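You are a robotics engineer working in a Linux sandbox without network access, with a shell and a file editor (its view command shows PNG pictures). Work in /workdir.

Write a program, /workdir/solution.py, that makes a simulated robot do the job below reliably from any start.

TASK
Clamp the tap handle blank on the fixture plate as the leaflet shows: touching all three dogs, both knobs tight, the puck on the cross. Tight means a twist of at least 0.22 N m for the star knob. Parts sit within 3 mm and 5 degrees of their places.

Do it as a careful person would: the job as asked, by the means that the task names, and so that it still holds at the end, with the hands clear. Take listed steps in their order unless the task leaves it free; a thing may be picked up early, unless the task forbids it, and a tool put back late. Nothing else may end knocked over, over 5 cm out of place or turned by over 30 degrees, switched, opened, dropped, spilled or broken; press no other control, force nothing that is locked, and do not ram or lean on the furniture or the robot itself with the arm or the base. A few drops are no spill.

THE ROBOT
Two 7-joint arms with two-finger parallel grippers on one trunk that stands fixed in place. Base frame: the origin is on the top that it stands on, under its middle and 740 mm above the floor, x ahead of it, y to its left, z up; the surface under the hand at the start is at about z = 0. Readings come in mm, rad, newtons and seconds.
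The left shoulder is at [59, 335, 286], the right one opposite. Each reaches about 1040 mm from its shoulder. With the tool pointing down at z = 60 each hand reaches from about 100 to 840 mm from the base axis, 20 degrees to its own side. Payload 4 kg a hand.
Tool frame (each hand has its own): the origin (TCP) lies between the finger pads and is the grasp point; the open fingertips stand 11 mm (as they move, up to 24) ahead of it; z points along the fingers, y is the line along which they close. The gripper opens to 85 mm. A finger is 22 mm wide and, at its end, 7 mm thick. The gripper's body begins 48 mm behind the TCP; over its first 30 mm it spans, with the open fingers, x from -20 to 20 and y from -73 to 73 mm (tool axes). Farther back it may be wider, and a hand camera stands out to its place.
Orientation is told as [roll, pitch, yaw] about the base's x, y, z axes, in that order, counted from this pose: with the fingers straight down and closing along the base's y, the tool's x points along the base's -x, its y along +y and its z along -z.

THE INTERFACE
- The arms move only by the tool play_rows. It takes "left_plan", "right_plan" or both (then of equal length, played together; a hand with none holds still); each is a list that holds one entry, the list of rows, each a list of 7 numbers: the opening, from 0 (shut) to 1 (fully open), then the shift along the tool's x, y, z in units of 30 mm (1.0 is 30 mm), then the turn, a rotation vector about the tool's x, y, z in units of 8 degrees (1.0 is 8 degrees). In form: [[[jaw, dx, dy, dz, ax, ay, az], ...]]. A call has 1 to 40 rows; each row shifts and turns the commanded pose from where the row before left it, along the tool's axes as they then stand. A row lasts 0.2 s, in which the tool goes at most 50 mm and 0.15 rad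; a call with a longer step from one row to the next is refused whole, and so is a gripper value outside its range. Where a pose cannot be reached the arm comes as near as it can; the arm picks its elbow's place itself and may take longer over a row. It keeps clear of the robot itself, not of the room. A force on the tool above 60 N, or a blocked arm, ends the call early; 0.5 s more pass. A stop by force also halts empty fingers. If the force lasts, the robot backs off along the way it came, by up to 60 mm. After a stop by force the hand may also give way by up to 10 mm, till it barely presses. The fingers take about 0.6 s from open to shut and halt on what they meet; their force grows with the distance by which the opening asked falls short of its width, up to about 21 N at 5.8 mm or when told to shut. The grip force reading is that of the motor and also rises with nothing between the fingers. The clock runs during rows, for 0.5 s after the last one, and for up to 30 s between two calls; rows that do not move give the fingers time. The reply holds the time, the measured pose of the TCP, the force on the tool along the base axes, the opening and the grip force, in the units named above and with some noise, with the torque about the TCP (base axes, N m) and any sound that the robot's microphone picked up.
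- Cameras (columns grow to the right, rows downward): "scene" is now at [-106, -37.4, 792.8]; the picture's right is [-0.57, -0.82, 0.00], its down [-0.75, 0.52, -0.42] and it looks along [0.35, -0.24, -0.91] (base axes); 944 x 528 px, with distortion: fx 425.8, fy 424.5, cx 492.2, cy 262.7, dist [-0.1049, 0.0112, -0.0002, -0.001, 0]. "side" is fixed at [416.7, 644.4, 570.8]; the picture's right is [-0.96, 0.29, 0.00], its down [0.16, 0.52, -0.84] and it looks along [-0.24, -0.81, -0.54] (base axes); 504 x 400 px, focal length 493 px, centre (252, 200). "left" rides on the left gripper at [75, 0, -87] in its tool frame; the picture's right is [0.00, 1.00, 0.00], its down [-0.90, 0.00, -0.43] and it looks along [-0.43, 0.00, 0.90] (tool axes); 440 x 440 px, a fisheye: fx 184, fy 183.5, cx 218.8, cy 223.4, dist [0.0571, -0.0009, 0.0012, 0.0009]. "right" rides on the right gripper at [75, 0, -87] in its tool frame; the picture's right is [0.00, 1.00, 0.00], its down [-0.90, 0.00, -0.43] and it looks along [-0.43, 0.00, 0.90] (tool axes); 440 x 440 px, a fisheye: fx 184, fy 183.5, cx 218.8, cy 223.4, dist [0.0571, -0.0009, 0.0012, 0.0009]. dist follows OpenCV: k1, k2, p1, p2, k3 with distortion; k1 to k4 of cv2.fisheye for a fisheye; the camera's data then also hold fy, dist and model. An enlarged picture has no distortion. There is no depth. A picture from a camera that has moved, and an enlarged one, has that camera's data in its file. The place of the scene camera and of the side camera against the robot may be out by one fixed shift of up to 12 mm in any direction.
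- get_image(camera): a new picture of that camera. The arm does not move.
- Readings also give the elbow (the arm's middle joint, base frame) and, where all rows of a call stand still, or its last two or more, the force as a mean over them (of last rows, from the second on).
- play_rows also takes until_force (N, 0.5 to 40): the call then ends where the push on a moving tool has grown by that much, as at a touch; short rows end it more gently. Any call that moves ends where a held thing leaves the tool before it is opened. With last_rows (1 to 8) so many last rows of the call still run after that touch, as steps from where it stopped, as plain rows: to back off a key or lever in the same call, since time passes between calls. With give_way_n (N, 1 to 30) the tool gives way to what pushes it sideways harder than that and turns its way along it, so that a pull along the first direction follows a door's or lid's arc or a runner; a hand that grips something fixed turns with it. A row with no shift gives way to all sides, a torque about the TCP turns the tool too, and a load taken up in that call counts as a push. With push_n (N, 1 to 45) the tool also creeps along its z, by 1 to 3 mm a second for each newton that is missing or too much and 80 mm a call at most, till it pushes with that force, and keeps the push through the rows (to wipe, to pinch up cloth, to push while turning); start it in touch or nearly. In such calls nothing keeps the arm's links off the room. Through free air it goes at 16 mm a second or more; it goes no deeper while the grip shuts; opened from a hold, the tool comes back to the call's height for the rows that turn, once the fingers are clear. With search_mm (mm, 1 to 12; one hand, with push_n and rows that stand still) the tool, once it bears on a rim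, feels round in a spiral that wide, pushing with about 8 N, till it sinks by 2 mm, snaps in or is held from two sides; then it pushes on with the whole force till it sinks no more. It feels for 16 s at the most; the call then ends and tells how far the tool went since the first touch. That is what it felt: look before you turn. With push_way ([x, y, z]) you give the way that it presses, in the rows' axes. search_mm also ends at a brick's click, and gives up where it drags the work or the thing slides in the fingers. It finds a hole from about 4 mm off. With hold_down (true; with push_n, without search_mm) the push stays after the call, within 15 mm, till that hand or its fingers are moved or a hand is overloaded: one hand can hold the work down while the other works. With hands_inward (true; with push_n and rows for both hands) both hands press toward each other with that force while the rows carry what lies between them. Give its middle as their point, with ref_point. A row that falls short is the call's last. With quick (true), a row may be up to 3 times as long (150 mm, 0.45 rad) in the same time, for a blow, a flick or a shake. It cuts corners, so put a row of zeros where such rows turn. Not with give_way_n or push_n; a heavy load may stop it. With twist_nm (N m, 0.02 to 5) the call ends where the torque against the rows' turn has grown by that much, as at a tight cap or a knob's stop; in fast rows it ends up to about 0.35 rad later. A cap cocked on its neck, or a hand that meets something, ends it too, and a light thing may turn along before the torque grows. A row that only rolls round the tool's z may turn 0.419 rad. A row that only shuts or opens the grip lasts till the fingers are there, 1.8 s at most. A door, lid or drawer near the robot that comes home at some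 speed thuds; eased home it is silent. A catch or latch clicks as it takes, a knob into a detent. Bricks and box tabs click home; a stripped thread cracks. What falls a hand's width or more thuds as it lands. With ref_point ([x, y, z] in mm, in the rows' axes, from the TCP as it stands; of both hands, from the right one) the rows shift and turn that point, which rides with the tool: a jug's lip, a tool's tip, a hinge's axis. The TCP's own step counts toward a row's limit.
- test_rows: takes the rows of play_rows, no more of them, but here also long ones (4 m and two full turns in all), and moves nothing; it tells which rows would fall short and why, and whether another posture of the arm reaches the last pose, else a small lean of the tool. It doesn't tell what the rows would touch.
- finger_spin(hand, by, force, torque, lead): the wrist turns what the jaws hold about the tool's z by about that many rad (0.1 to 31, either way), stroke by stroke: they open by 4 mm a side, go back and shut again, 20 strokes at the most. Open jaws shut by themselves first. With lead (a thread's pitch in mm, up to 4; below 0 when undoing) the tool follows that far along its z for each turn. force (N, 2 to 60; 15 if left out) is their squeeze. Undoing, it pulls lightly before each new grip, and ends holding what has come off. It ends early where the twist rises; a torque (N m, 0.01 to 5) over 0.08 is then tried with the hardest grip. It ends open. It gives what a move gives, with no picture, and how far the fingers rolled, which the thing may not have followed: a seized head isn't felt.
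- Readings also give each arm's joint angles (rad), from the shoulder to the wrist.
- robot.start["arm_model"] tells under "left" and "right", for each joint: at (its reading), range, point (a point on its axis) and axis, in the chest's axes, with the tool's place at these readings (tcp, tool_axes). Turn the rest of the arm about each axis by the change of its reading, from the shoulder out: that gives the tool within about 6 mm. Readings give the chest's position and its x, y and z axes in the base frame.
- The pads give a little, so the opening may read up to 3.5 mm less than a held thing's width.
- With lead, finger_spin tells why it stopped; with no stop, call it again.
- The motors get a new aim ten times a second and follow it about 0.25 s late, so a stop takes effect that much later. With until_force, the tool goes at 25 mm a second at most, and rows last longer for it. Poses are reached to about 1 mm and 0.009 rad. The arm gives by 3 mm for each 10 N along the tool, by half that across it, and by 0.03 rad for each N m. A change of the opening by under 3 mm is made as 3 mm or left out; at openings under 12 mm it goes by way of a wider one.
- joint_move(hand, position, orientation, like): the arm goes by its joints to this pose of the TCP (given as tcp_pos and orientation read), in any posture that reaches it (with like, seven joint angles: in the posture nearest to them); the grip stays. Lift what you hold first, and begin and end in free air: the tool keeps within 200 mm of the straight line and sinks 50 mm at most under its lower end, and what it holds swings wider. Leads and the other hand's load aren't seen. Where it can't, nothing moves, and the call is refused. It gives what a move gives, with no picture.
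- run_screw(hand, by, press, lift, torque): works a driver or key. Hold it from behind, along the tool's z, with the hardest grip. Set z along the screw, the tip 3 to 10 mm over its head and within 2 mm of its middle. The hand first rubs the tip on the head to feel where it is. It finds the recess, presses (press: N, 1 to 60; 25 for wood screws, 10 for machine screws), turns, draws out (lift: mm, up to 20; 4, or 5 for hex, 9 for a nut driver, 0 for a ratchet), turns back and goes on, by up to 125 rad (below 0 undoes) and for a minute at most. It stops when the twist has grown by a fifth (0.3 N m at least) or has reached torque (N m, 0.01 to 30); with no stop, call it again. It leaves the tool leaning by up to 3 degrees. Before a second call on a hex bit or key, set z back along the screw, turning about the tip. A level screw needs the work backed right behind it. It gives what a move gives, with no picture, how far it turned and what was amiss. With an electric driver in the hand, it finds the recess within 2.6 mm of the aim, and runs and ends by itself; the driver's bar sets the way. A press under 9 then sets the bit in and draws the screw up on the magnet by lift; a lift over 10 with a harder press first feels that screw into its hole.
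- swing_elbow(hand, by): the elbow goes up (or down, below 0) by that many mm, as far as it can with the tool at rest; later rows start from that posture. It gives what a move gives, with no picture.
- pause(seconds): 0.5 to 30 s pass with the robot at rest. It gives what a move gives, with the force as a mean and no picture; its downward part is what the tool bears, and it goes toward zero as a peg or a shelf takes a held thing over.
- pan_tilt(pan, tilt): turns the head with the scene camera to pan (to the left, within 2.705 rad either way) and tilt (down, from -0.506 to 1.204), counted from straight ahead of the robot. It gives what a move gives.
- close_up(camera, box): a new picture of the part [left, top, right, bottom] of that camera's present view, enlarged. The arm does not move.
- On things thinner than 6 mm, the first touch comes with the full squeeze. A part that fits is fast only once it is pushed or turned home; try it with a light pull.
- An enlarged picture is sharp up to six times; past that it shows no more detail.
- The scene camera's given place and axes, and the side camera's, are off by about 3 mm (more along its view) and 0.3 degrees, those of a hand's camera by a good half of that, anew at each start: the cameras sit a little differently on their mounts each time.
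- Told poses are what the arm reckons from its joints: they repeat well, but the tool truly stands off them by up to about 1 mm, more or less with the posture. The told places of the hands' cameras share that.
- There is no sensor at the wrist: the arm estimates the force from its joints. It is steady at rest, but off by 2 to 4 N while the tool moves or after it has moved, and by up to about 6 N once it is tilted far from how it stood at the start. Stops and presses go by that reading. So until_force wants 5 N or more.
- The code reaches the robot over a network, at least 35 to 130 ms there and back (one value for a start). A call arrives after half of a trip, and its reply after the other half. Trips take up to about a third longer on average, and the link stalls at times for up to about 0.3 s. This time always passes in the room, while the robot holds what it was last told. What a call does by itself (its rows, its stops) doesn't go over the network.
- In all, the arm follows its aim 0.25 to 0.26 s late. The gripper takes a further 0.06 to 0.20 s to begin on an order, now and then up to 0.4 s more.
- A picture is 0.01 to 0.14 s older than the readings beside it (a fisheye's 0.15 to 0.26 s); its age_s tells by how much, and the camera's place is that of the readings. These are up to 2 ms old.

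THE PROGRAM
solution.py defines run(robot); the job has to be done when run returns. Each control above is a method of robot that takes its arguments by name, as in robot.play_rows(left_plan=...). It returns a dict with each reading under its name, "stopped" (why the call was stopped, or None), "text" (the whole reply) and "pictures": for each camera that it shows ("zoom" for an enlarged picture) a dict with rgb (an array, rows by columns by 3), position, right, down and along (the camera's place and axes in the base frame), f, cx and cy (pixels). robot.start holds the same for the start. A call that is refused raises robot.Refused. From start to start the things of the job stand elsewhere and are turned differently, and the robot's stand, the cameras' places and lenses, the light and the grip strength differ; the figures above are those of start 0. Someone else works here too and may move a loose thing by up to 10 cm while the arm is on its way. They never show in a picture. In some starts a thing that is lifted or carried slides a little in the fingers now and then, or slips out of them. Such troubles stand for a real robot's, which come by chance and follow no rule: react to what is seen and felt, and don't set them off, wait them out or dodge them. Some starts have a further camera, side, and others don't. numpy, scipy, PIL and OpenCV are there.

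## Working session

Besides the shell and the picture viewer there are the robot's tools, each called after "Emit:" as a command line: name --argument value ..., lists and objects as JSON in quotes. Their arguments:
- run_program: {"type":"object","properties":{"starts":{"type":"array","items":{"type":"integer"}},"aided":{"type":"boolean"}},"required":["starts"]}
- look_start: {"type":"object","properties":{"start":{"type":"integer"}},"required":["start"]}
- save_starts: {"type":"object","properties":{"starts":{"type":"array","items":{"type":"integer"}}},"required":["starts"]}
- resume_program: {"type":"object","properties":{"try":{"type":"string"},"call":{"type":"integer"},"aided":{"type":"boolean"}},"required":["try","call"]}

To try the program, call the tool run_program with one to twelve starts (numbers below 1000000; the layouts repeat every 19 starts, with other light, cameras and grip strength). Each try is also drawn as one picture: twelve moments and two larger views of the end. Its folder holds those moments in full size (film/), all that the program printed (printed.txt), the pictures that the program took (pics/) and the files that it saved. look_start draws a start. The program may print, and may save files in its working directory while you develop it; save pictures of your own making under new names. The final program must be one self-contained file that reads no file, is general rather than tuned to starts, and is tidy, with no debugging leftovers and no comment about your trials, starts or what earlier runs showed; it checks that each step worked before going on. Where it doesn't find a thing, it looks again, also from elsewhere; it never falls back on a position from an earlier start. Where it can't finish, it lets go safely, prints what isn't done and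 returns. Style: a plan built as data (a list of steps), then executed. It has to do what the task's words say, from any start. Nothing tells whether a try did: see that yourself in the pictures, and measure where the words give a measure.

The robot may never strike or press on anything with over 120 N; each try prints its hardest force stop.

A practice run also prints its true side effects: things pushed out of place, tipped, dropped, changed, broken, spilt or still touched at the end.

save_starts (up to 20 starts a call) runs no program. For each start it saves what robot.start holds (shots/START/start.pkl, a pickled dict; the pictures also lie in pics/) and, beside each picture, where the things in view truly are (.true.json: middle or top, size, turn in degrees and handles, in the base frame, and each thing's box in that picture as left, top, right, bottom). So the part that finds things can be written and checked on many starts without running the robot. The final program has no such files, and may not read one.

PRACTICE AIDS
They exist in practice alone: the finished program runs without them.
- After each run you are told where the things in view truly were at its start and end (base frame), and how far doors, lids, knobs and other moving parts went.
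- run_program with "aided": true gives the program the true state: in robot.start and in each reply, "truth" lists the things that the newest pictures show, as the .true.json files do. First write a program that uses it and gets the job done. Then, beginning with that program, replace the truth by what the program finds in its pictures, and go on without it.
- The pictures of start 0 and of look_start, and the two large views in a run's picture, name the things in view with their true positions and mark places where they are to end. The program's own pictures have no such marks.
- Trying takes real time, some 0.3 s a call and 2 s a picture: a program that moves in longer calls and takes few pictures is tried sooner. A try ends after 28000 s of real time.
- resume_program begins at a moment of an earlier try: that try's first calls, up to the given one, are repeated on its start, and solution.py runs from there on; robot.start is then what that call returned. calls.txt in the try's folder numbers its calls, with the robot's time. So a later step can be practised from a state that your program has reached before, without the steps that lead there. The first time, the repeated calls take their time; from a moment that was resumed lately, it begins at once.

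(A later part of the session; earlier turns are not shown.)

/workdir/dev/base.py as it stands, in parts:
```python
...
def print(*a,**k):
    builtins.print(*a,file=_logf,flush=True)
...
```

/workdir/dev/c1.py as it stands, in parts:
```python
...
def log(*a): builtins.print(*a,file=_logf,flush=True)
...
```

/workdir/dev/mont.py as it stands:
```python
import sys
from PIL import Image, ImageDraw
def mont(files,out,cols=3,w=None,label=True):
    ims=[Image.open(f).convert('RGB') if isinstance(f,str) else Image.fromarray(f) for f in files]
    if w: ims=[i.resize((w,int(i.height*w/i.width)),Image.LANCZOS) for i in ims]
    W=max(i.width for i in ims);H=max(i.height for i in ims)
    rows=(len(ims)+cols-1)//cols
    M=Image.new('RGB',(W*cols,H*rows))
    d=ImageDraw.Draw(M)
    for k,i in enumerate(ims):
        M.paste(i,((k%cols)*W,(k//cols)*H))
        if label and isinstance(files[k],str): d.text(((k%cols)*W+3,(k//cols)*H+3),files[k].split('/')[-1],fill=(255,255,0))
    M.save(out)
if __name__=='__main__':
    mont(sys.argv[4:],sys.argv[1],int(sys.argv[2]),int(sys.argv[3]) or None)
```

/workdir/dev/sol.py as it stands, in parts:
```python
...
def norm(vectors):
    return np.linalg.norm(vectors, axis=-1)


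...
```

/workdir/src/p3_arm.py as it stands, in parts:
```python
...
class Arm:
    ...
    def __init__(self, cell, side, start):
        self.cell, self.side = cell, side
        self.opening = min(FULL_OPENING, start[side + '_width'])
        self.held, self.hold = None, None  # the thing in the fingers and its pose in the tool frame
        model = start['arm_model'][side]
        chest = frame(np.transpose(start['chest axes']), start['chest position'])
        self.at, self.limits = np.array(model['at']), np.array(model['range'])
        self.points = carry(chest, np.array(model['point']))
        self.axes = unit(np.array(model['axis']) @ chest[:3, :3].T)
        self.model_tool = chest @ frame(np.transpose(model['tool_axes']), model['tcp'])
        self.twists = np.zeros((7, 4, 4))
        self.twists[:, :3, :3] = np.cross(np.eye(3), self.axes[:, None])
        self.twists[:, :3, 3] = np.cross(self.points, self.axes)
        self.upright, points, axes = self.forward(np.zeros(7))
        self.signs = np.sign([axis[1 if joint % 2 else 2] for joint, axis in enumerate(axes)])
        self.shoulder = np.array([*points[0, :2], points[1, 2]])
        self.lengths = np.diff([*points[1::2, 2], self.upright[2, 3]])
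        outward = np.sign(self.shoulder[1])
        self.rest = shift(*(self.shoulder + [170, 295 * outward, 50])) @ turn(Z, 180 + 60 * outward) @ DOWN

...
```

Emit:
run_program --starts '[40,48,49,50,51,52,53,54,55,56]' --aided true

```text
start 40: the program ran to its end; ended at 98 s after 78 calls; force stops 0; side effects: none; picture: runs/019_start40/film.png
truly, at the start (base frame, mm): fixture plate middle [220.0, -100.0, 35.0], turned -90.0 degrees; brass stop dog middle [284.0, 282.0, 30.0], turned 72.0 degrees; brass stop dog middle [279.0, 244.0, 30.0], turned 173.0 degrees; brass stop dog middle [269.0, 104.0, 30.0], turned -154.0 degrees; fiberboard spoil strip middle [315.0, -543.0, 26.0], turned -2.0 degrees; walnut tap handle blank middle [317.0, -456.0, 34.0], turned -2.0 degrees; touch-off puck middle [322.0, 105.0, 20.0], turned -11.0 degrees; heel post middle [90.0, 264.0, 11.0], turned -93.0 degrees; clamp bar middle [260.0, -376.0, 28.0], turned -92.0 degrees; heel post middle [271.0, 146.0, 35.0], turned -169.0 degrees; clamp bar middle [380.0, -379.0, 28.0], turned -92.0 degrees; star knob middle [364.0, 263.0, 24.0], turned -146.0 degrees; star knob middle [218.0, 136.0, 24.0], turned 83.0 degrees; fixture leaflet middle [497.0, -71.0, 133.0], turned -86.0 degrees; green t-shirt middle [498.0, 678.0, 48.0], its own corners (two of the hem, then the upper outer ends) [[592.0, 686.0, 7.0], [487.0, 659.0, 6.0], [578.0, 807.0, 16.0], [567.0, 618.0, 5.0]], the middle of its top edge [387.0, 710.0, 9.0], 12% lying open; shirt tub middle [490.0, 700.0, 43.0], turned -90.0 degrees
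truly, at the end (base frame, mm): fixture plate middle [220.0, -100.0, 35.0], turned -90.0 degrees; brass stop dog middle [284.0, 282.0, 30.0], turned 72.0 degrees; brass stop dog middle [279.0, 244.0, 30.0], turned 173.0 degrees; brass stop dog middle [269.0, 104.0, 30.0], turned -154.0 degrees; fiberboard spoil strip middle [315.0, -543.0, 26.0], turned -2.0 degrees; walnut tap handle blank middle [317.0, -456.0, 34.0], turned -2.0 degrees; touch-off puck middle [322.0, 105.0, 20.0], turned -11.0 degrees; heel post middle [90.0, 264.0, 11.0], turned -93.0 degrees; clamp bar middle [260.0, -376.0, 28.0], turned -92.0 degrees; heel post middle [271.0, 146.0, 35.0], turned -169.0 degrees; clamp bar middle [380.0, -379.0, 28.0], turned -92.0 degrees; star knob middle [364.0, 263.0, 24.0], turned -146.0 degrees; star knob middle [218.0, 136.0, 24.0], turned 83.0 degrees; fixture leaflet middle [497.0, -71.0, 133.0], turned -86.0 degrees; pin board middle [250.0, 200.0, 14.0], turned -93.0 degrees; blue towel middle [122.0, -697.0, 24.0], its own corners [[118.0, -642.0, 1.0], [-6.0, -675.0, 15.0], [117.0, -745.0, 48.0], [249.0, -610.0, 1.0]], 22% lying open

start 48: the program ran to its end; ended at 99 s after 78 calls; force stops 0; side effects: none; picture: runs/019_start48/film.png
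truly, at the start (base frame, mm): fixture plate middle [265.0, -97.0, 35.0], turned 170.0 degrees; brass stop dog middle [240.0, 176.0, 30.0], turned -84.0 degrees; brass stop dog middle [180.0, 62.0, 30.0], turned -179.0 degrees; brass stop dog middle [265.0, 112.0, 30.0], turned 128.0 degrees; fiberboard spoil strip middle [300.0, -542.0, 26.0], turned 2.0 degrees; walnut tap handle blank middle [297.0, -455.0, 34.0], turned 2.0 degrees; touch-off puck middle [346.0, 55.0, 20.0], turned -170.0 degrees; heel post middle [265.0, 26.0, 11.0], turned 71.0 degrees; clamp bar middle [236.0, -379.0, 28.0], turned -88.0 degrees; heel post middle [167.0, 101.0, 23.0], turned 19.0 degrees; clamp bar middle [356.0, -376.0, 28.0], turned -88.0 degrees; star knob middle [369.0, 219.0, 24.0], turned 76.0 degrees; star knob middle [384.0, 144.0, 24.0], turned 149.0 degrees; fixture leaflet middle [574.0, -94.0, 133.0], turned -92.0 degrees; pin board middle [290.0, 150.0, 14.0], turned -90.0 degrees; green t-shirt middle [548.0, 628.0, 48.0], its own corners (two of the hem, then the upper outer ends) [[642.0, 636.0, 7.0], [537.0, 609.0, 6.0], [628.0, 757.0, 16.0], [617.0, 568.0, 5.0]], the middle of its top edge [437.0, 660.0, 9.0], 12% lying open
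truly, at the end (base frame, mm): fixture plate middle [265.0, -97.0, 35.0], turned 170.0 degrees; brass stop dog middle [240.0, 176.0, 30.0], turned -84.0 degrees; brass stop dog middle [180.0, 62.0, 30.0], turned -179.0 degrees; brass stop dog middle [265.0, 112.0, 30.0], turned 128.0 degrees; fiberboard spoil strip middle [300.0, -542.0, 26.0], turned 2.0 degrees; walnut tap handle blank middle [297.0, -455.0, 34.0], turned 2.0 degrees; touch-off puck middle [346.0, 55.0, 20.0], turned -170.0 degrees; heel post middle [265.0, 26.0, 11.0], turned 71.0 degrees; clamp bar middle [236.0, -379.0, 28.0], turned -88.0 degrees; heel post middle [167.0, 101.0, 23.0], turned 19.0 degrees; clamp bar middle [356.0, -376.0, 28.0], turned -88.0 degrees; star knob middle [369.0, 219.0, 24.0], turned 76.0 degrees; star knob middle [384.0, 144.0, 24.0], turned 149.0 degrees; pin board middle [290.0, 150.0, 14.0], turned -90.0 degrees; fixture leaflet middle [574.0, -94.0, 133.0], turned -92.0 degrees; blue towel middle [172.0, -747.0, 24.0], its own corners [[168.0, -692.0, 1.0], [44.0, -725.0, 15.0], [167.0, -795.0, 48.0], [299.0, -660.0, 1.0]], 22% lying open

start 49: the program ran to its end; ended at 96 s after 78 calls; force stops 0; side effects: none; picture: runs/019_start49/film.png
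truly, at the start (base frame, mm): fixture plate middle [270.0, -150.0, 35.0], turned -90.0 degrees; brass stop dog middle [288.0, 42.0, 18.0], turned -178.0 degrees; brass stop dog middle [244.0, 174.0, 27.0], turned 101.0 degrees; brass stop dog middle [224.0, 256.0, 18.0], turned 56.0 degrees; fiberboard spoil strip middle [295.0, -551.0, 26.0], turned -4.0 degrees; walnut tap handle blank middle [301.0, -464.0, 34.0], turned -4.0 degrees; touch-off puck middle [390.0, 121.0, 20.0], turned -55.0 degrees; heel post middle [249.0, 36.0, 14.0], turned 17.0 degrees; clamp bar middle [246.0, -382.0, 28.0], turned -94.0 degrees; heel post middle [166.0, 241.0, 23.0], turned 53.0 degrees; clamp bar middle [366.0, -390.0, 28.0], turned -94.0 degrees; star knob middle [353.0, 219.0, 24.0], turned -97.0 degrees; star knob middle [378.0, 40.0, 18.0], turned -91.0 degrees; fixture leaflet middle [567.0, -93.0, 133.0], turned -94.0 degrees; pin board middle [290.0, 150.0, 14.0], turned -90.0 degrees
truly, at the end (base frame, mm): fixture plate middle [270.0, -150.0, 35.0], turned -90.0 degrees; brass stop dog middle [288.0, 42.0, 18.0], turned -178.0 degrees; brass stop dog middle [244.0, 174.0, 27.0], turned 101.0 degrees; brass stop dog middle [224.0, 256.0, 18.0], turned 56.0 degrees; fiberboard spoil strip middle [295.0, -551.0, 26.0], turned -4.0 degrees; walnut tap handle blank middle [301.0, -464.0, 34.0], turned -4.0 degrees; touch-off puck middle [390.0, 121.0, 20.0], turned -55.0 degrees; heel post middle [249.0, 36.0, 14.0], turned 17.0 degrees; clamp bar middle [246.0, -382.0, 28.0], turned -94.0 degrees; heel post middle [166.0, 241.0, 23.0], turned 53.0 degrees; clamp bar middle [366.0, -390.0, 28.0], turned -94.0 degrees; star knob middle [353.0, 219.0, 24.0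], turned -97.0 degrees; star knob middle [378.0, 40.0, 18.0], turned -91.0 degrees; fixture leaflet middle [567.0, -93.0, 133.0], turned -94.0 degrees; pin board middle [290.0, 150.0, 14.0], turned -90.0 degrees; stock board middle [300.0, -466.0, 11.0], turned -94.0 degrees

start 50: the program ran to its end; ended at 96 s after 78 calls; force stops 0; side effects: none; picture: runs/019_start50/film.png
truly, at the start (base frame, mm): fixture plate middle [252.0, -29.0, 35.0], turned -166.0 degrees; brass stop dog middle [168.0, 268.0, 18.0], turned 111.0 degrees; brass stop dog middle [321.0, 200.0, 30.0], turned 86.0 degrees; brass stop dog middle [349.0, 157.0, 30.0], turned -46.0 degrees; fiberboard spoil strip middle [340.0, -487.0, 26.0], turned 0.0 degrees; walnut tap handle blank middle [339.0, -400.0, 34.0], turned 0.0 degrees; touch-off puck middle [307.0, 360.0, 15.0], turned 132.0 degrees; heel post middle [288.0, 106.0, 11.0], turned 15.0 degrees; clamp bar middle [279.0, -323.0, 28.0], turned -90.0 degrees; heel post middle [203.0, 347.0, 35.0], turned 79.0 degrees; clamp bar middle [399.0, -322.0, 28.0], turned -90.0 degrees; star knob middle [396.0, 328.0, 24.0], turned -6.0 degrees; star knob middle [373.0, 222.0, 24.0], turned 162.0 degrees; fixture leaflet middle [573.0, -1.0, 133.0], turned -92.0 degrees; pin board middle [290.0, 250.0, 14.0], turned -90.0 degrees; green t-shirt middle [548.0, 728.0, 48.0], its own corners (two of the hem, then the upper outer ends) [[642.0, 736.0, 7.0], [537.0, 709.0, 6.0], [628.0, 857.0, 16.0], [617.0, 668.0, 5.0]], the middle of its top edge [437.0, 760.0, 9.0], 12% lying open
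truly, at the end (base frame, mm): fixture plate middle [252.0, -29.0, 35.0], turned -166.0 degrees; brass stop dog middle [168.0, 268.0, 18.0], turned 111.0 degrees; brass stop dog middle [321.0, 200.0, 30.0], turned 86.0 degrees; brass stop dog middle [349.0, 157.0, 30.0], turned -46.0 degrees; fiberboard spoil strip middle [340.0, -487.0, 26.0], turned 0.0 degrees; walnut tap handle blank middle [339.0, -400.0, 34.0], turned 0.0 degrees; touch-off puck middle [307.0, 360.0, 15.0], turned 132.0 degrees; heel post middle [288.0, 106.0, 11.0], turned 15.0 degrees; clamp bar middle [279.0, -323.0, 28.0], turned -90.0 degrees; heel post middle [203.0, 347.0, 35.0], turned 79.0 degrees; clamp bar middle [399.0, -322.0, 28.0], turned -90.0 degrees; star knob middle [396.0, 328.0, 24.0], turned -6.0 degrees; star knob middle [373.0, 222.0, 24.0], turned 162.0 degrees; blue towel middle [172.0, -647.0, 24.0], its own corners [[168.0, -592.0, 1.0], [44.0, -625.0, 15.0], [167.0, -695.0, 48.0], [299.0, -560.0, 1.0]], 22% lying open; pin board middle [290.0, 250.0, 14.0], turned -90.0 degrees; fixture leaflet middle [573.0, -1.0, 133.0], turned -92.0 degrees

start 51: the program ran to its end; ended at 96 s after 78 calls; force stops 0; side effects: none; picture: runs/019_start51/film.png
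truly, at the start (base frame, mm): fixture plate middle [270.0, -200.0, 35.0], turned -90.0 degrees; brass stop dog middle [157.0, 140.0, 18.0], turned 70.0 degrees; brass stop dog middle [231.0, 178.0, 30.0], turned 99.0 degrees; brass stop dog middle [264.0, 23.0, 30.0], turned 170.0 degrees; fiberboard spoil strip middle [304.0, -608.0, 26.0], turned 0.0 degrees; walnut tap handle blank middle [304.0, -521.0, 34.0], turned 0.0 degrees; touch-off puck middle [366.0, 5.0, 20.0], turned 170.0 degrees; heel post middle [234.0, 132.0, 31.0], turned -15.0 degrees; clamp bar middle [245.0, -443.0, 28.0], turned -90.0 degrees; heel post middle [188.0, 192.0, 23.0], turned -33.0 degrees; clamp bar middle [365.0, -443.0, 28.0], turned -90.0 degrees; star knob middle [382.0, 189.0, 24.0], turned 180.0 degrees; star knob middle [357.0, 66.0, 24.0], turned 94.0 degrees; fixture leaflet middle [553.0, -98.0, 133.0], turned -92.0 degrees; pin board middle [285.0, 92.0, 14.0], turned -86.0 degrees; stock board middle [304.0, -523.0, 11.0], turned -90.0 degrees
truly, at the end (base frame, mm): fixture plate middle [270.0, -200.0, 35.0], turned -90.0 degrees; brass stop dog middle [157.0, 140.0, 18.0], turned 70.0 degrees; brass stop dog middle [231.0, 178.0, 30.0], turned 99.0 degrees; brass stop dog middle [264.0, 23.0, 30.0], turned 170.0 degrees; fiberboard spoil strip middle [304.0, -608.0, 26.0], turned 0.0 degrees; walnut tap handle blank middle [304.0, -521.0, 34.0], turned 0.0 degrees; touch-off puck middle [366.0, 5.0, 20.0], turned 170.0 degrees; heel post middle [234.0, 132.0, 31.0], turned -15.0 degrees; clamp bar middle [245.0, -443.0, 28.0], turned -90.0 degrees; heel post middle [188.0, 192.0, 23.0], turned -33.0 degrees; clamp bar middle [365.0, -443.0, 28.0], turned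 -90.0 degrees; star knob middle [382.0, 189.0, 24.0], turned 180.0 degrees; star knob middle [357.0, 66.0, 24.0], turned 94.0 degrees; fixture leaflet middle [553.0, -98.0, 133.0], turned -92.0 degrees; pin board middle [285.0, 92.0, 14.0], turned -86.0 degrees; stock board middle [304.0, -523.0, 11.0], turned -90.0 degrees

start 52: the program ran to its end; ended at 93 s after 78 calls; force stops 0; side effects: none; picture: runs/019_start52/film.png
truly, at the start (base frame, mm): fixture plate middle [268.0, -79.0, 35.0], turned 164.0 degrees; brass stop dog middle [184.0, 353.0, 30.0], turned 92.0 degrees; brass stop dog middle [243.0, 290.0, 27.0], turned -20.0 degrees; brass stop dog middle [133.0, 228.0, 8.0], turned -96.0 degrees; fiberboard spoil strip middle [303.0, -452.0, 26.0], turned 8.0 degrees; walnut tap handle blank middle [291.0, -366.0, 34.0], turned 8.0 degrees; touch-off puck middle [279.0, 140.0, 16.0], turned -82.0 degrees; heel post middle [455.0, 248.0, 11.0], turned 85.0 degrees; clamp bar middle [221.0, -297.0, 28.0], turned -82.0 degrees; heel post middle [138.0, 209.0, 11.0], turned 85.0 degrees; clamp bar middle [340.0, -281.0, 28.0], turned -82.0 degrees; star knob middle [392.0, 321.0, 24.0], turned -12.0 degrees; star knob middle [358.0, 189.0, 24.0], turned -145.0 degrees; fixture leaflet middle [570.0, -15.0, 133.0], turned -90.0 degrees; green t-shirt middle [548.0, 728.0, 48.0], its own corners (two of the hem, then the upper outer ends) [[642.0, 736.0, 7.0], [537.0, 708.0, 6.0], [629.0, 857.0, 16.0], [617.0, 668.0, 5.0]], the middle of its top edge [438.0, 760.0, 9.0], 12% lying open; pin board middle [286.0, 248.0, 14.0], turned -94.0 degrees
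truly, at the end (base frame, mm): fixture plate middle [268.0, -79.0, 35.0], turned 164.0 degrees; brass stop dog middle [184.0, 353.0, 30.0], turned 92.0 degrees; brass stop dog middle [243.0, 290.0, 27.0], turned -20.0 degrees; brass stop dog middle [133.0, 228.0, 8.0], turned -96.0 degrees; fiberboard spoil strip middle [303.0, -452.0, 26.0], turned 8.0 degrees; walnut tap handle blank middle [291.0, -366.0, 34.0], turned 8.0 degrees; touch-off puck middle [294.0, 63.0, 8.0], turned -75.0 degrees; heel post middle [455.0, 248.0, 11.0], turned 85.0 degrees; clamp bar middle [221.0, -297.0, 28.0], turned -82.0 degrees; heel post middle [138.0, 209.0, 11.0], turned 85.0 degrees; clamp bar middle [340.0, -281.0, 28.0], turned -82.0 degrees; star knob middle [392.0, 321.0, 24.0], turned -12.0 degrees; star knob middle [358.0, 189.0, 24.0], turned -145.0 degrees; stock board middle [291.0, -368.0, 11.0], turned -82.0 degrees; blue towel middle [172.0, -647.0, 24.0], its own corners [[167.0, -592.0, 1.0], [44.0, -625.0, 15.0], [166.0, -695.0, 48.0], [298.0, -560.0, 1.0]], 22% lying open; fixture leaflet middle [570.0, -15.0, 133.0], turned -90.0 degrees

start 53: the program ran to its end; ended at 93 s after 78 calls; force stops 0; side effects: none; picture: runs/019_start53/film.png
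truly, at the start (base frame, mm): fixture plate middle [220.0, -200.0, 35.0], turned -90.0 degrees; brass stop dog middle [264.0, 188.0, 30.0], turned 13.0 degrees; brass stop dog middle [116.0, 31.0, 18.0], turned -74.0 degrees; brass stop dog middle [217.0, 4.0, 30.0], turned -101.0 degrees; fiberboard spoil strip middle [238.0, -623.0, 26.0], turned -7.0 degrees; walnut tap handle blank middle [248.0, -537.0, 34.0], turned -7.0 degrees; touch-off puck middle [257.0, 20.0, 20.0], turned 8.0 degrees; heel post middle [210.0, 211.0, 15.0], turned -11.0 degrees; clamp bar middle [198.0, -452.0, 28.0], turned -97.0 degrees; heel post middle [166.0, 196.0, 35.0], turned 107.0 degrees; clamp bar middle [318.0, -466.0, 28.0], turned -97.0 degrees; star knob middle [326.0, 212.0, 12.0], turned -126.0 degrees; star knob middle [337.0, 73.0, 24.0], turned 150.0 degrees; fixture leaflet middle [518.0, -145.0, 133.0], turned -93.0 degrees; pin board middle [240.0, 100.0, 14.0], turned -90.0 degrees; stock board middle [248.0, -538.0, 11.0], turned -97.0 degrees
truly, at the end (base frame, mm): fixture plate middle [220.0, -200.0, 35.0], turned -90.0 degrees; brass stop dog middle [264.0, 188.0, 30.0], turned 13.0 degrees; brass stop dog middle [116.0, 31.0, 18.0], turned -74.0 degrees; brass stop dog middle [217.0, 4.0, 30.0], turned -101.0 degrees; fiberboard spoil strip middle [238.0, -623.0, 26.0], turned -7.0 degrees; walnut tap handle blank middle [248.0, -537.0, 34.0], turned -7.0 degrees; touch-off puck middle [257.0, 20.0, 20.0], turned 8.0 degrees; heel post middle [210.0, 211.0, 15.0], turned -11.0 degrees; clamp bar middle [198.0, -452.0, 28.0], turned -97.0 degrees; heel post middle [166.0, 196.0, 35.0], turned 107.0 degrees; clamp bar middle [318.0, -466.0, 28.0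], turned -97.0 degrees; star knob middle [326.0, 212.0, 12.0], turned -126.0 degrees; star knob middle [337.0, 73.0, 24.0], turned 150.0 degrees; fixture leaflet middle [518.0, -145.0, 133.0], turned -93.0 degrees; pin board middle [240.0, 100.0, 14.0], turned -90.0 degrees; stock board middle [248.0, -538.0, 11.0], turned -97.0 degrees

start 54: the program ran to its end; ended at 94 s after 78 calls; force stops 0; side effects: none; picture: runs/019_start54/film.png
truly, at the start (base frame, mm): fixture plate middle [220.0, -200.0, 35.0], turned -90.0 degrees; brass stop dog middle [287.0, 19.0, 30.0], turned -143.0 degrees; brass stop dog middle [193.0, -8.0, 18.0], turned 140.0 degrees; brass stop dog middle [211.0, 26.0, 30.0], turned 59.0 degrees; fiberboard spoil strip middle [260.0, -605.0, 26.0], turned 0.0 degrees; walnut tap handle blank middle [260.0, -518.0, 34.0], turned 0.0 degrees; touch-off puck middle [352.0, 7.0, 16.0], turned 43.0 degrees; heel post middle [179.0, 91.0, 35.0], turned -139.0 degrees; clamp bar middle [201.0, -440.0, 28.0], turned -90.0 degrees; heel post middle [291.0, 163.0, 35.0], turned 172.0 degrees; clamp bar middle [321.0, -440.0, 28.0], turned -90.0 degrees; star knob middle [260.0, 103.0, 24.0], turned 178.0 degrees; star knob middle [351.0, 95.0, 12.0], turned -174.0 degrees; fixture leaflet middle [502.0, -161.0, 133.0], turned -94.0 degrees; pin board middle [225.0, 100.0, 14.0], turned -88.0 degrees
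truly, at the end (base frame, mm): fixture plate middle [220.0, -200.0, 35.0], turned -90.0 degrees; brass stop dog middle [287.0, 19.0, 30.0], turned -143.0 degrees; brass stop dog middle [193.0, -8.0, 18.0], turned 140.0 degrees; brass stop dog middle [211.0, 26.0, 30.0], turned 59.0 degrees; fiberboard spoil strip middle [260.0, -605.0, 26.0], turned 0.0 degrees; walnut tap handle blank middle [260.0, -518.0, 34.0], turned 0.0 degrees; touch-off puck middle [352.0, 7.0, 16.0], turned 43.0 degrees; heel post middle [179.0, 91.0, 35.0], turned -139.0 degrees; clamp bar middle [201.0, -440.0, 28.0], turned -90.0 degrees; heel post middle [291.0, 163.0, 35.0], turned 172.0 degrees; clamp bar middle [321.0, -440.0, 28.0], turned -90.0 degrees; star knob middle [260.0, 103.0, 24.0], turned 178.0 degrees; star knob middle [351.0, 95.0, 12.0], turned -174.0 degrees; fixture leaflet middle [502.0, -161.0, 133.0], turned -94.0 degrees; pin board middle [225.0, 100.0, 14.0], turned -88.0 degrees; stock board middle [260.0, -520.0, 11.0], turned -90.0 degrees

start 55: the program ran to its end; ended at 99 s after 78 calls; force stops 0; side effects: none; picture: runs/019_start55/film.png
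truly, at the start (base frame, mm): fixture plate middle [184.0, -91.0, 35.0], turned -90.0 degrees; brass stop dog middle [194.0, 83.0, 22.0], turned 156.0 degrees; brass stop dog middle [343.0, 110.0, 30.0], turned -63.0 degrees; brass stop dog middle [264.0, 180.0, 30.0], turned 32.0 degrees; fiberboard spoil strip middle [311.0, -540.0, 26.0], turned 0.0 degrees; walnut tap handle blank middle [310.0, -453.0, 34.0], turned 0.0 degrees; touch-off puck middle [220.0, 147.0, 20.0], turned 12.0 degrees; heel post middle [278.0, 244.0, 35.0], turned -58.0 degrees; clamp bar middle [250.0, -376.0, 28.0], turned -90.0 degrees; heel post middle [94.0, 140.0, 11.0], turned 91.0 degrees; clamp bar middle [370.0, -375.0, 28.0], turned -90.0 degrees; star knob middle [349.0, 231.0, 24.0], turned 94.0 degrees; star knob middle [317.0, 162.0, 24.0], turned 92.0 degrees; green t-shirt middle [498.0, 678.0, 48.0], its own corners (two of the hem, then the upper outer ends) [[592.0, 686.0, 7.0], [487.0, 658.0, 6.0], [579.0, 807.0, 16.0], [567.0, 618.0, 5.0]], the middle of its top edge [388.0, 710.0, 9.0], 12% lying open; fixture leaflet middle [495.0, -67.0, 133.0], turned -91.0 degrees; shirt tub middle [490.0, 700.0, 43.0], turned -90.0 degrees
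truly, at the end (base frame, mm): fixture plate middle [184.0, -91.0, 35.0], turned -90.0 degrees; brass stop dog middle [194.0, 83.0, 22.0], turned 156.0 degrees; brass stop dog middle [343.0, 110.0, 30.0], turned -63.0 degrees; brass stop dog middle [264.0, 180.0, 30.0], turned 32.0 degrees; fiberboard spoil strip middle [311.0, -540.0, 26.0], turned 0.0 degrees; walnut tap handle blank middle [310.0, -453.0, 34.0], turned 0.0 degrees; touch-off puck middle [220.0, 147.0, 20.0], turned 12.0 degrees; heel post middle [278.0, 244.0, 35.0], turned -58.0 degrees; clamp bar middle [250.0, -376.0, 28.0], turned -90.0 degrees; heel post middle [94.0, 140.0, 11.0], turned 91.0 degrees; clamp bar middle [370.0, -375.0, 28.0], turned -90.0 degrees; star knob middle [349.0, 231.0, 24.0], turned 94.0 degrees; star knob middle [317.0, 162.0, 24.0], turned 92.0 degrees; pin board middle [246.0, 189.0, 14.0], turned -88.0 degrees; fixture leaflet middle [495.0, -67.0, 133.0], turned -91.0 degrees; blue towel middle [122.0, -697.0, 24.0], its own corners [[117.0, -642.0, 1.0], [-6.0, -675.0, 15.0], [116.0, -745.0, 48.0], [248.0, -610.0, 1.0]], 22% lying open

start 56: the program ran to its end; ended at 95 s after 78 calls; force stops 0; side effects: none; picture: runs/019_start56/film.png
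truly, at the start (base frame, mm): fixture plate middle [270.0, -100.0, 35.0], turned -90.0 degrees; brass stop dog middle [169.0, 242.0, 18.0], turned 7.0 degrees; brass stop dog middle [160.0, 174.0, 13.0], turned 102.0 degrees; brass stop dog middle [246.0, 192.0, 30.0], turned -72.0 degrees; fiberboard spoil strip middle [289.0, -502.0, 26.0], turned -1.0 degrees; walnut tap handle blank middle [291.0, -415.0, 34.0], turned -1.0 degrees; touch-off puck middle [278.0, 74.0, 14.0], turned -12.0 degrees; heel post middle [200.0, 296.0, 35.0], turned -66.0 degrees; clamp bar middle [232.0, -336.0, 28.0], turned -91.0 degrees; heel post middle [333.0, 121.0, 35.0], turned -147.0 degrees; clamp bar middle [352.0, -337.0, 28.0], turned -91.0 degrees; star knob middle [418.0, 115.0, 12.0], turned 66.0 degrees; star knob middle [321.0, 177.0, 24.0], turned -90.0 degrees; fixture leaflet middle [568.0, -43.0, 133.0], turned -88.0 degrees; green t-shirt middle [548.0, 678.0, 48.0], its own corners (two of the hem, then the upper outer ends) [[642.0, 686.0, 7.0], [537.0, 658.0, 6.0], [629.0, 807.0, 16.0], [617.0, 618.0, 5.0]], the middle of its top edge [438.0, 710.0, 9.0], 12% lying open; pin board middle [290.0, 200.0, 14.0], turned -90.0 degrees
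truly, at the end (base frame, mm): fixture plate middle [270.0, -100.0, 35.0], turned -90.0 degrees; brass stop dog middle [169.0, 242.0, 18.0], turned 7.0 degrees; brass stop dog middle [160.0, 174.0, 13.0], turned 102.0 degrees; brass stop dog middle [246.0, 192.0, 30.0], turned -72.0 degrees; fiberboard spoil strip middle [289.0, -502.0, 26.0], turned -1.0 degrees; walnut tap handle blank middle [291.0, -415.0, 34.0], turned -1.0 degrees; touch-off puck middle [278.0, 74.0, 14.0], turned -12.0 degrees; heel post middle [200.0, 296.0, 35.0], turned -66.0 degrees; clamp bar middle [232.0, -336.0, 28.0], turned -91.0 degrees; heel post middle [333.0, 121.0, 35.0], turned -147.0 degrees; clamp bar middle [352.0, -337.0, 28.0], turned -91.0 degrees; star knob middle [418.0, 115.0, 12.0], turned 66.0 degrees; star knob middle [321.0, 177.0, 24.0], turned -90.0 degrees; fixture leaflet middle [568.0, -43.0, 133.0], turned -88.0 degrees; blue towel middle [172.0, -697.0, 24.0], its own corners [[167.0, -642.0, 1.0], [44.0, -675.0, 15.0], [166.0, -745.0, 48.0], [298.0, -610.0, 1.0]], 22% lying open; stock board middle [290.0, -417.0, 11.0], turned -91.0 degrees
```

```bash
cd /workdir; cat > dev/data.py <<'E'
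import pickle,glob,os
def load(start):
    f=[x for x in sorted(glob.glob(f'/workdir/runs/01[79]_start{start}/log.pkl'))][-1]
    return pickle.load(open(f,'rb'))
STARTS=list(range(38,57))
E
cd dev; python3 - <<'E'
from data import *
from mont import mont
import numpy as np
W=[];P=[]
for s in STARTS:
    d=load(s)
    W.append([r['pic']['rgb'] for r in d['log'] if r['tag']=='wide'][0])
    for t in d['truth']:
        if t.get('tilt',0) and t['tilt']>5 or (t['name'] in('heel post','star knob') and t['centre'][2] in(12,23)):
            v=[r for r in d['log'] if 'at' in r and np.linalg.norm(r['at'][:2]-t['centre'][:2])<3]
            if v: P.append(v[0]['pic']['rgb'][70:370,70:370])
mont(W,'/tmp/a.png',4,480); print(len(P))
mont(P,'/tmp/b.png',10,192)
E
```

```text
47
```

View /tmp/a.png

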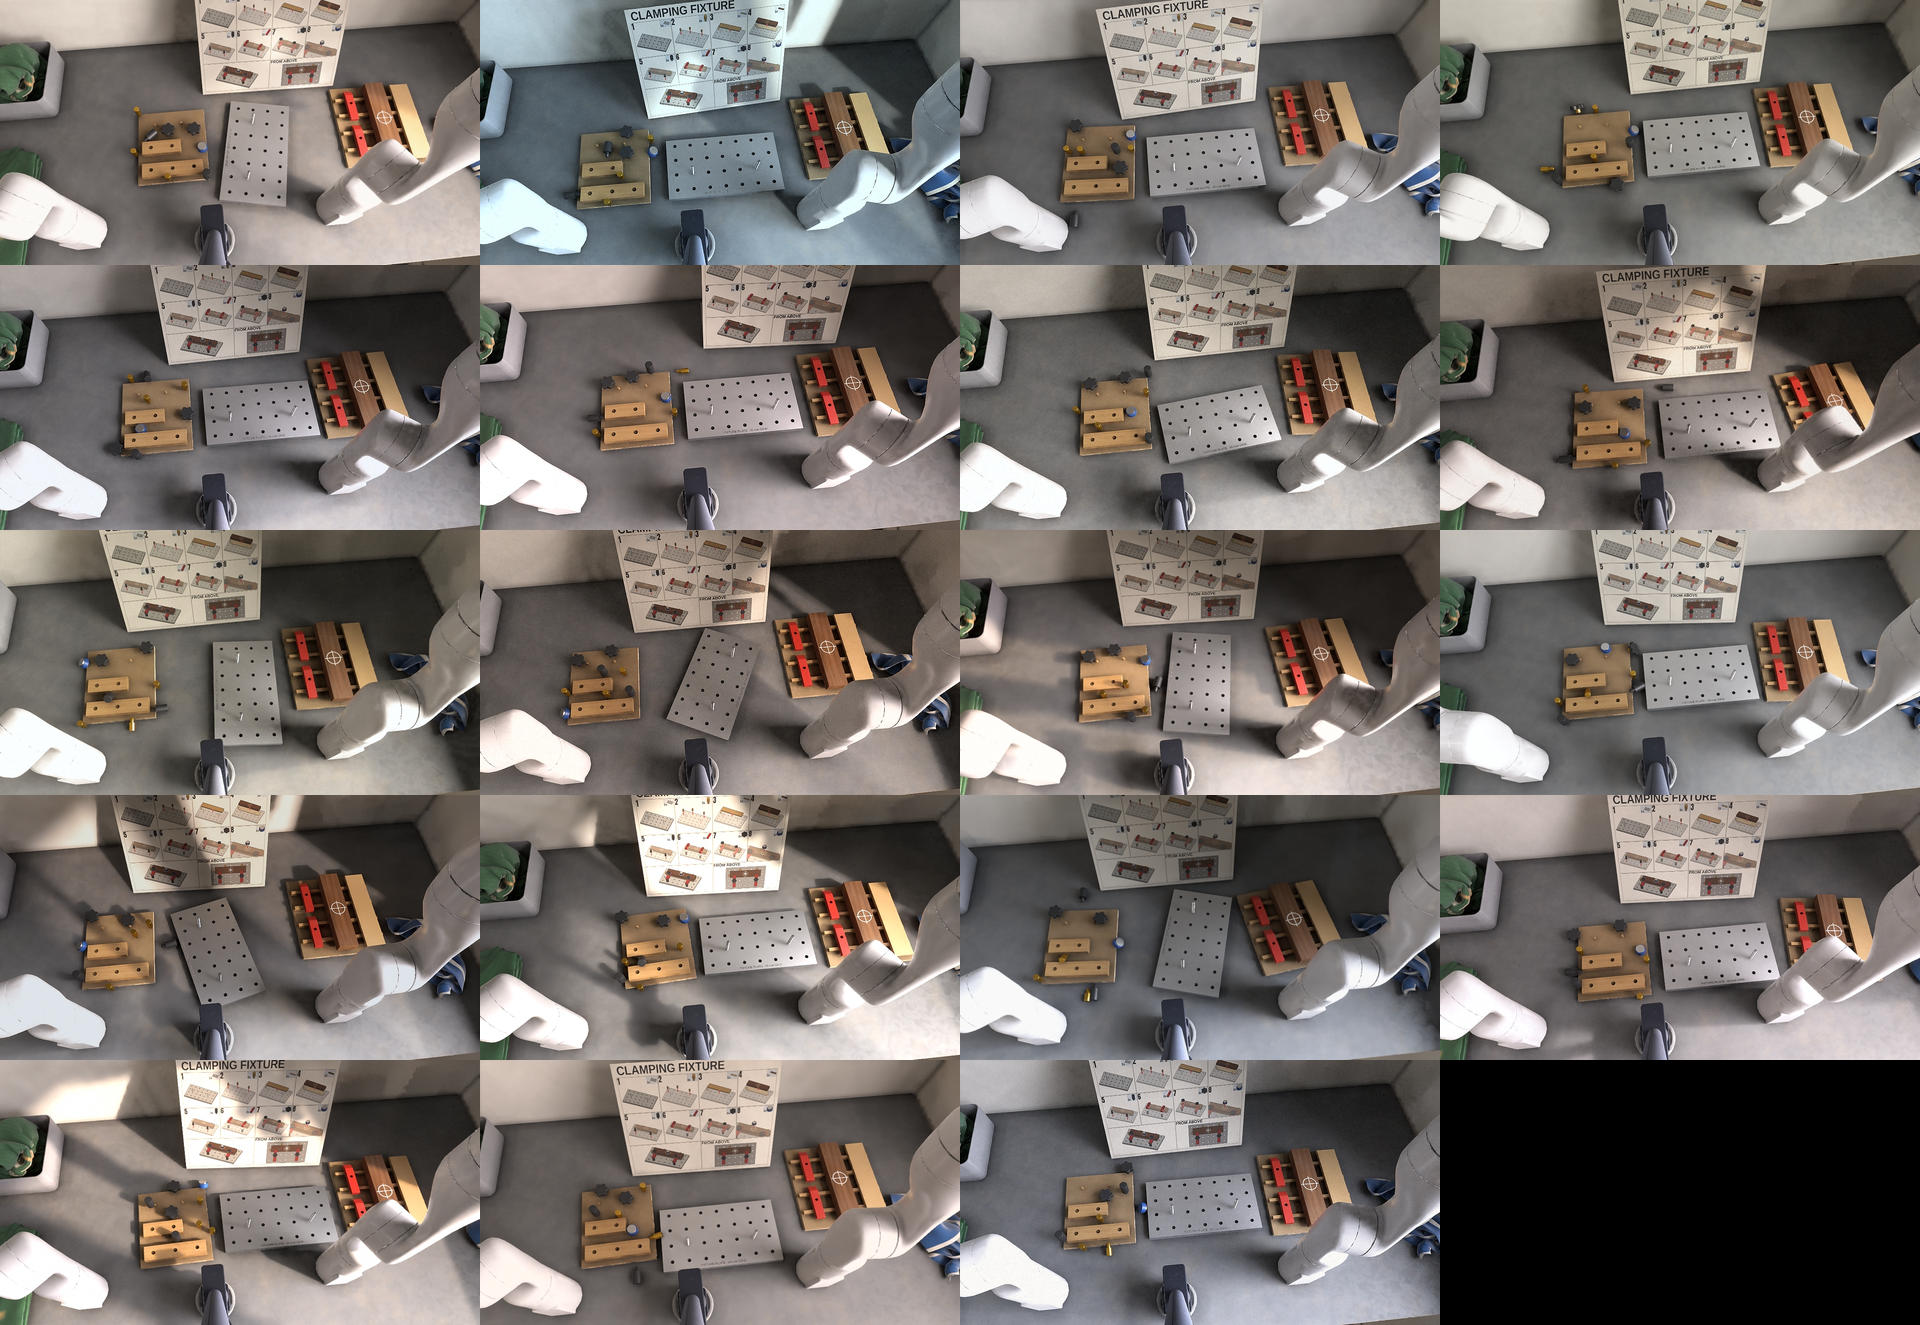

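View /tmp/b.png

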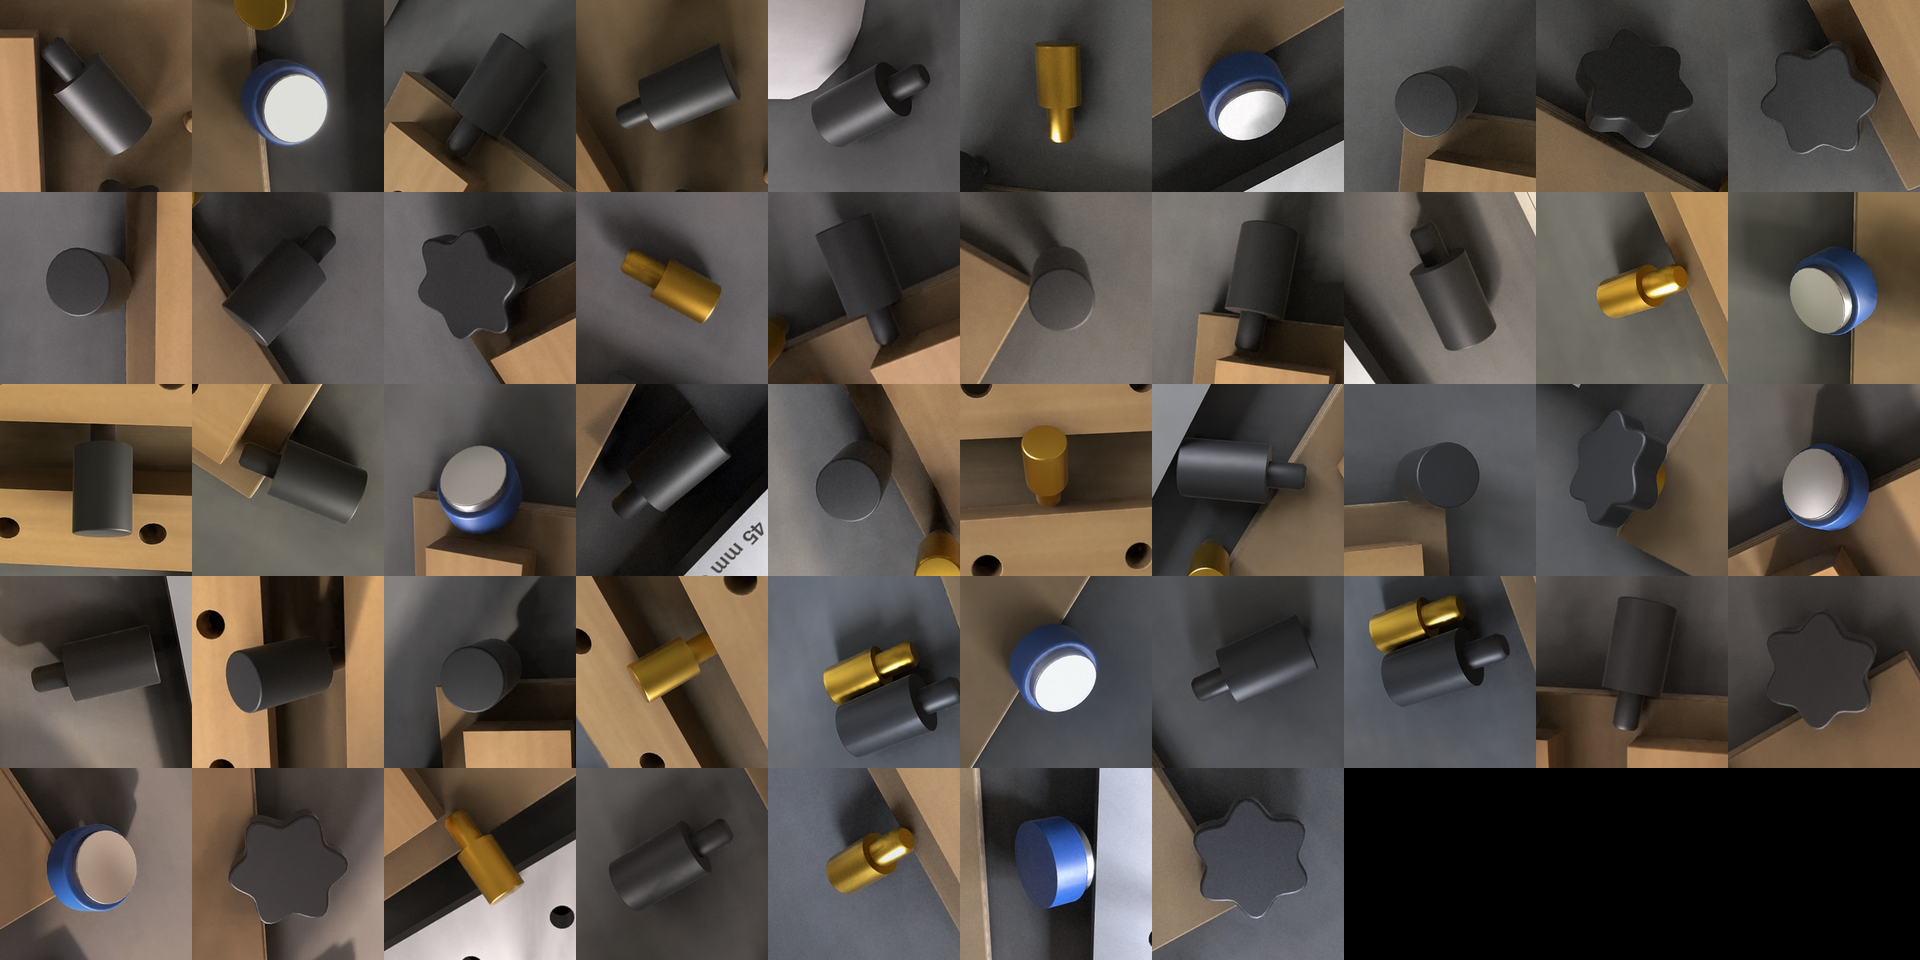

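```bash
cd /workdir/dev; python3 - <<'E'
from data import *
from mont import mont
import numpy as np,cv2
def proj(p,x):
    v=np.array([p['right'],p['down'],p['along']])@(np.array(x)-p['position']); return np.array([p['cx'],p['cy']])+p['f']*v[:2]/v[2]
P=[];G=[]
for s in STARTS:
    d=load(s)
    for t in d['truth']:
        if t['name'] in('heel post','star knob') and t['centre'][2] not in(24,35):
            best=None
            for r in d['log']:
                if r['tag']=='tile':
                    u=proj(r['pic'],t['centre']); m=min(u[0],u[1],944-u[0],523-u[1])
                    if best is None or m>best[0]: best=(m,u,r)
            m,u,r=best
            im=cv2.getRectSubPix(r['pic']['rgb'],(150,150),tuple(map(float,u)))
            L=np.log(cv2.GaussianBlur(im.astype(np.float32),(0,0),0.8)+8)
            g=np.sqrt((cv2.Sobel(L,-1,1,0)**2+cv2.Sobel(L,-1,0,1)**2).mean(2))/8
            P.append(im); G.append(np.repeat((255*g/(g+0.015)).astype(np.uint8)[...,None],3,2))
print(len(P),r['pic']['f'])
out=[]
for i in range(0,len(P),10): 
    pad=[np.zeros_like(P[0])]*(10-len(P[i:i+10]))
    out+=P[i:i+10]+pad+G[i:i+10]+pad
mont(out,'/tmp/a.png',10,190)
E
```

```text
31 1665.3
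```

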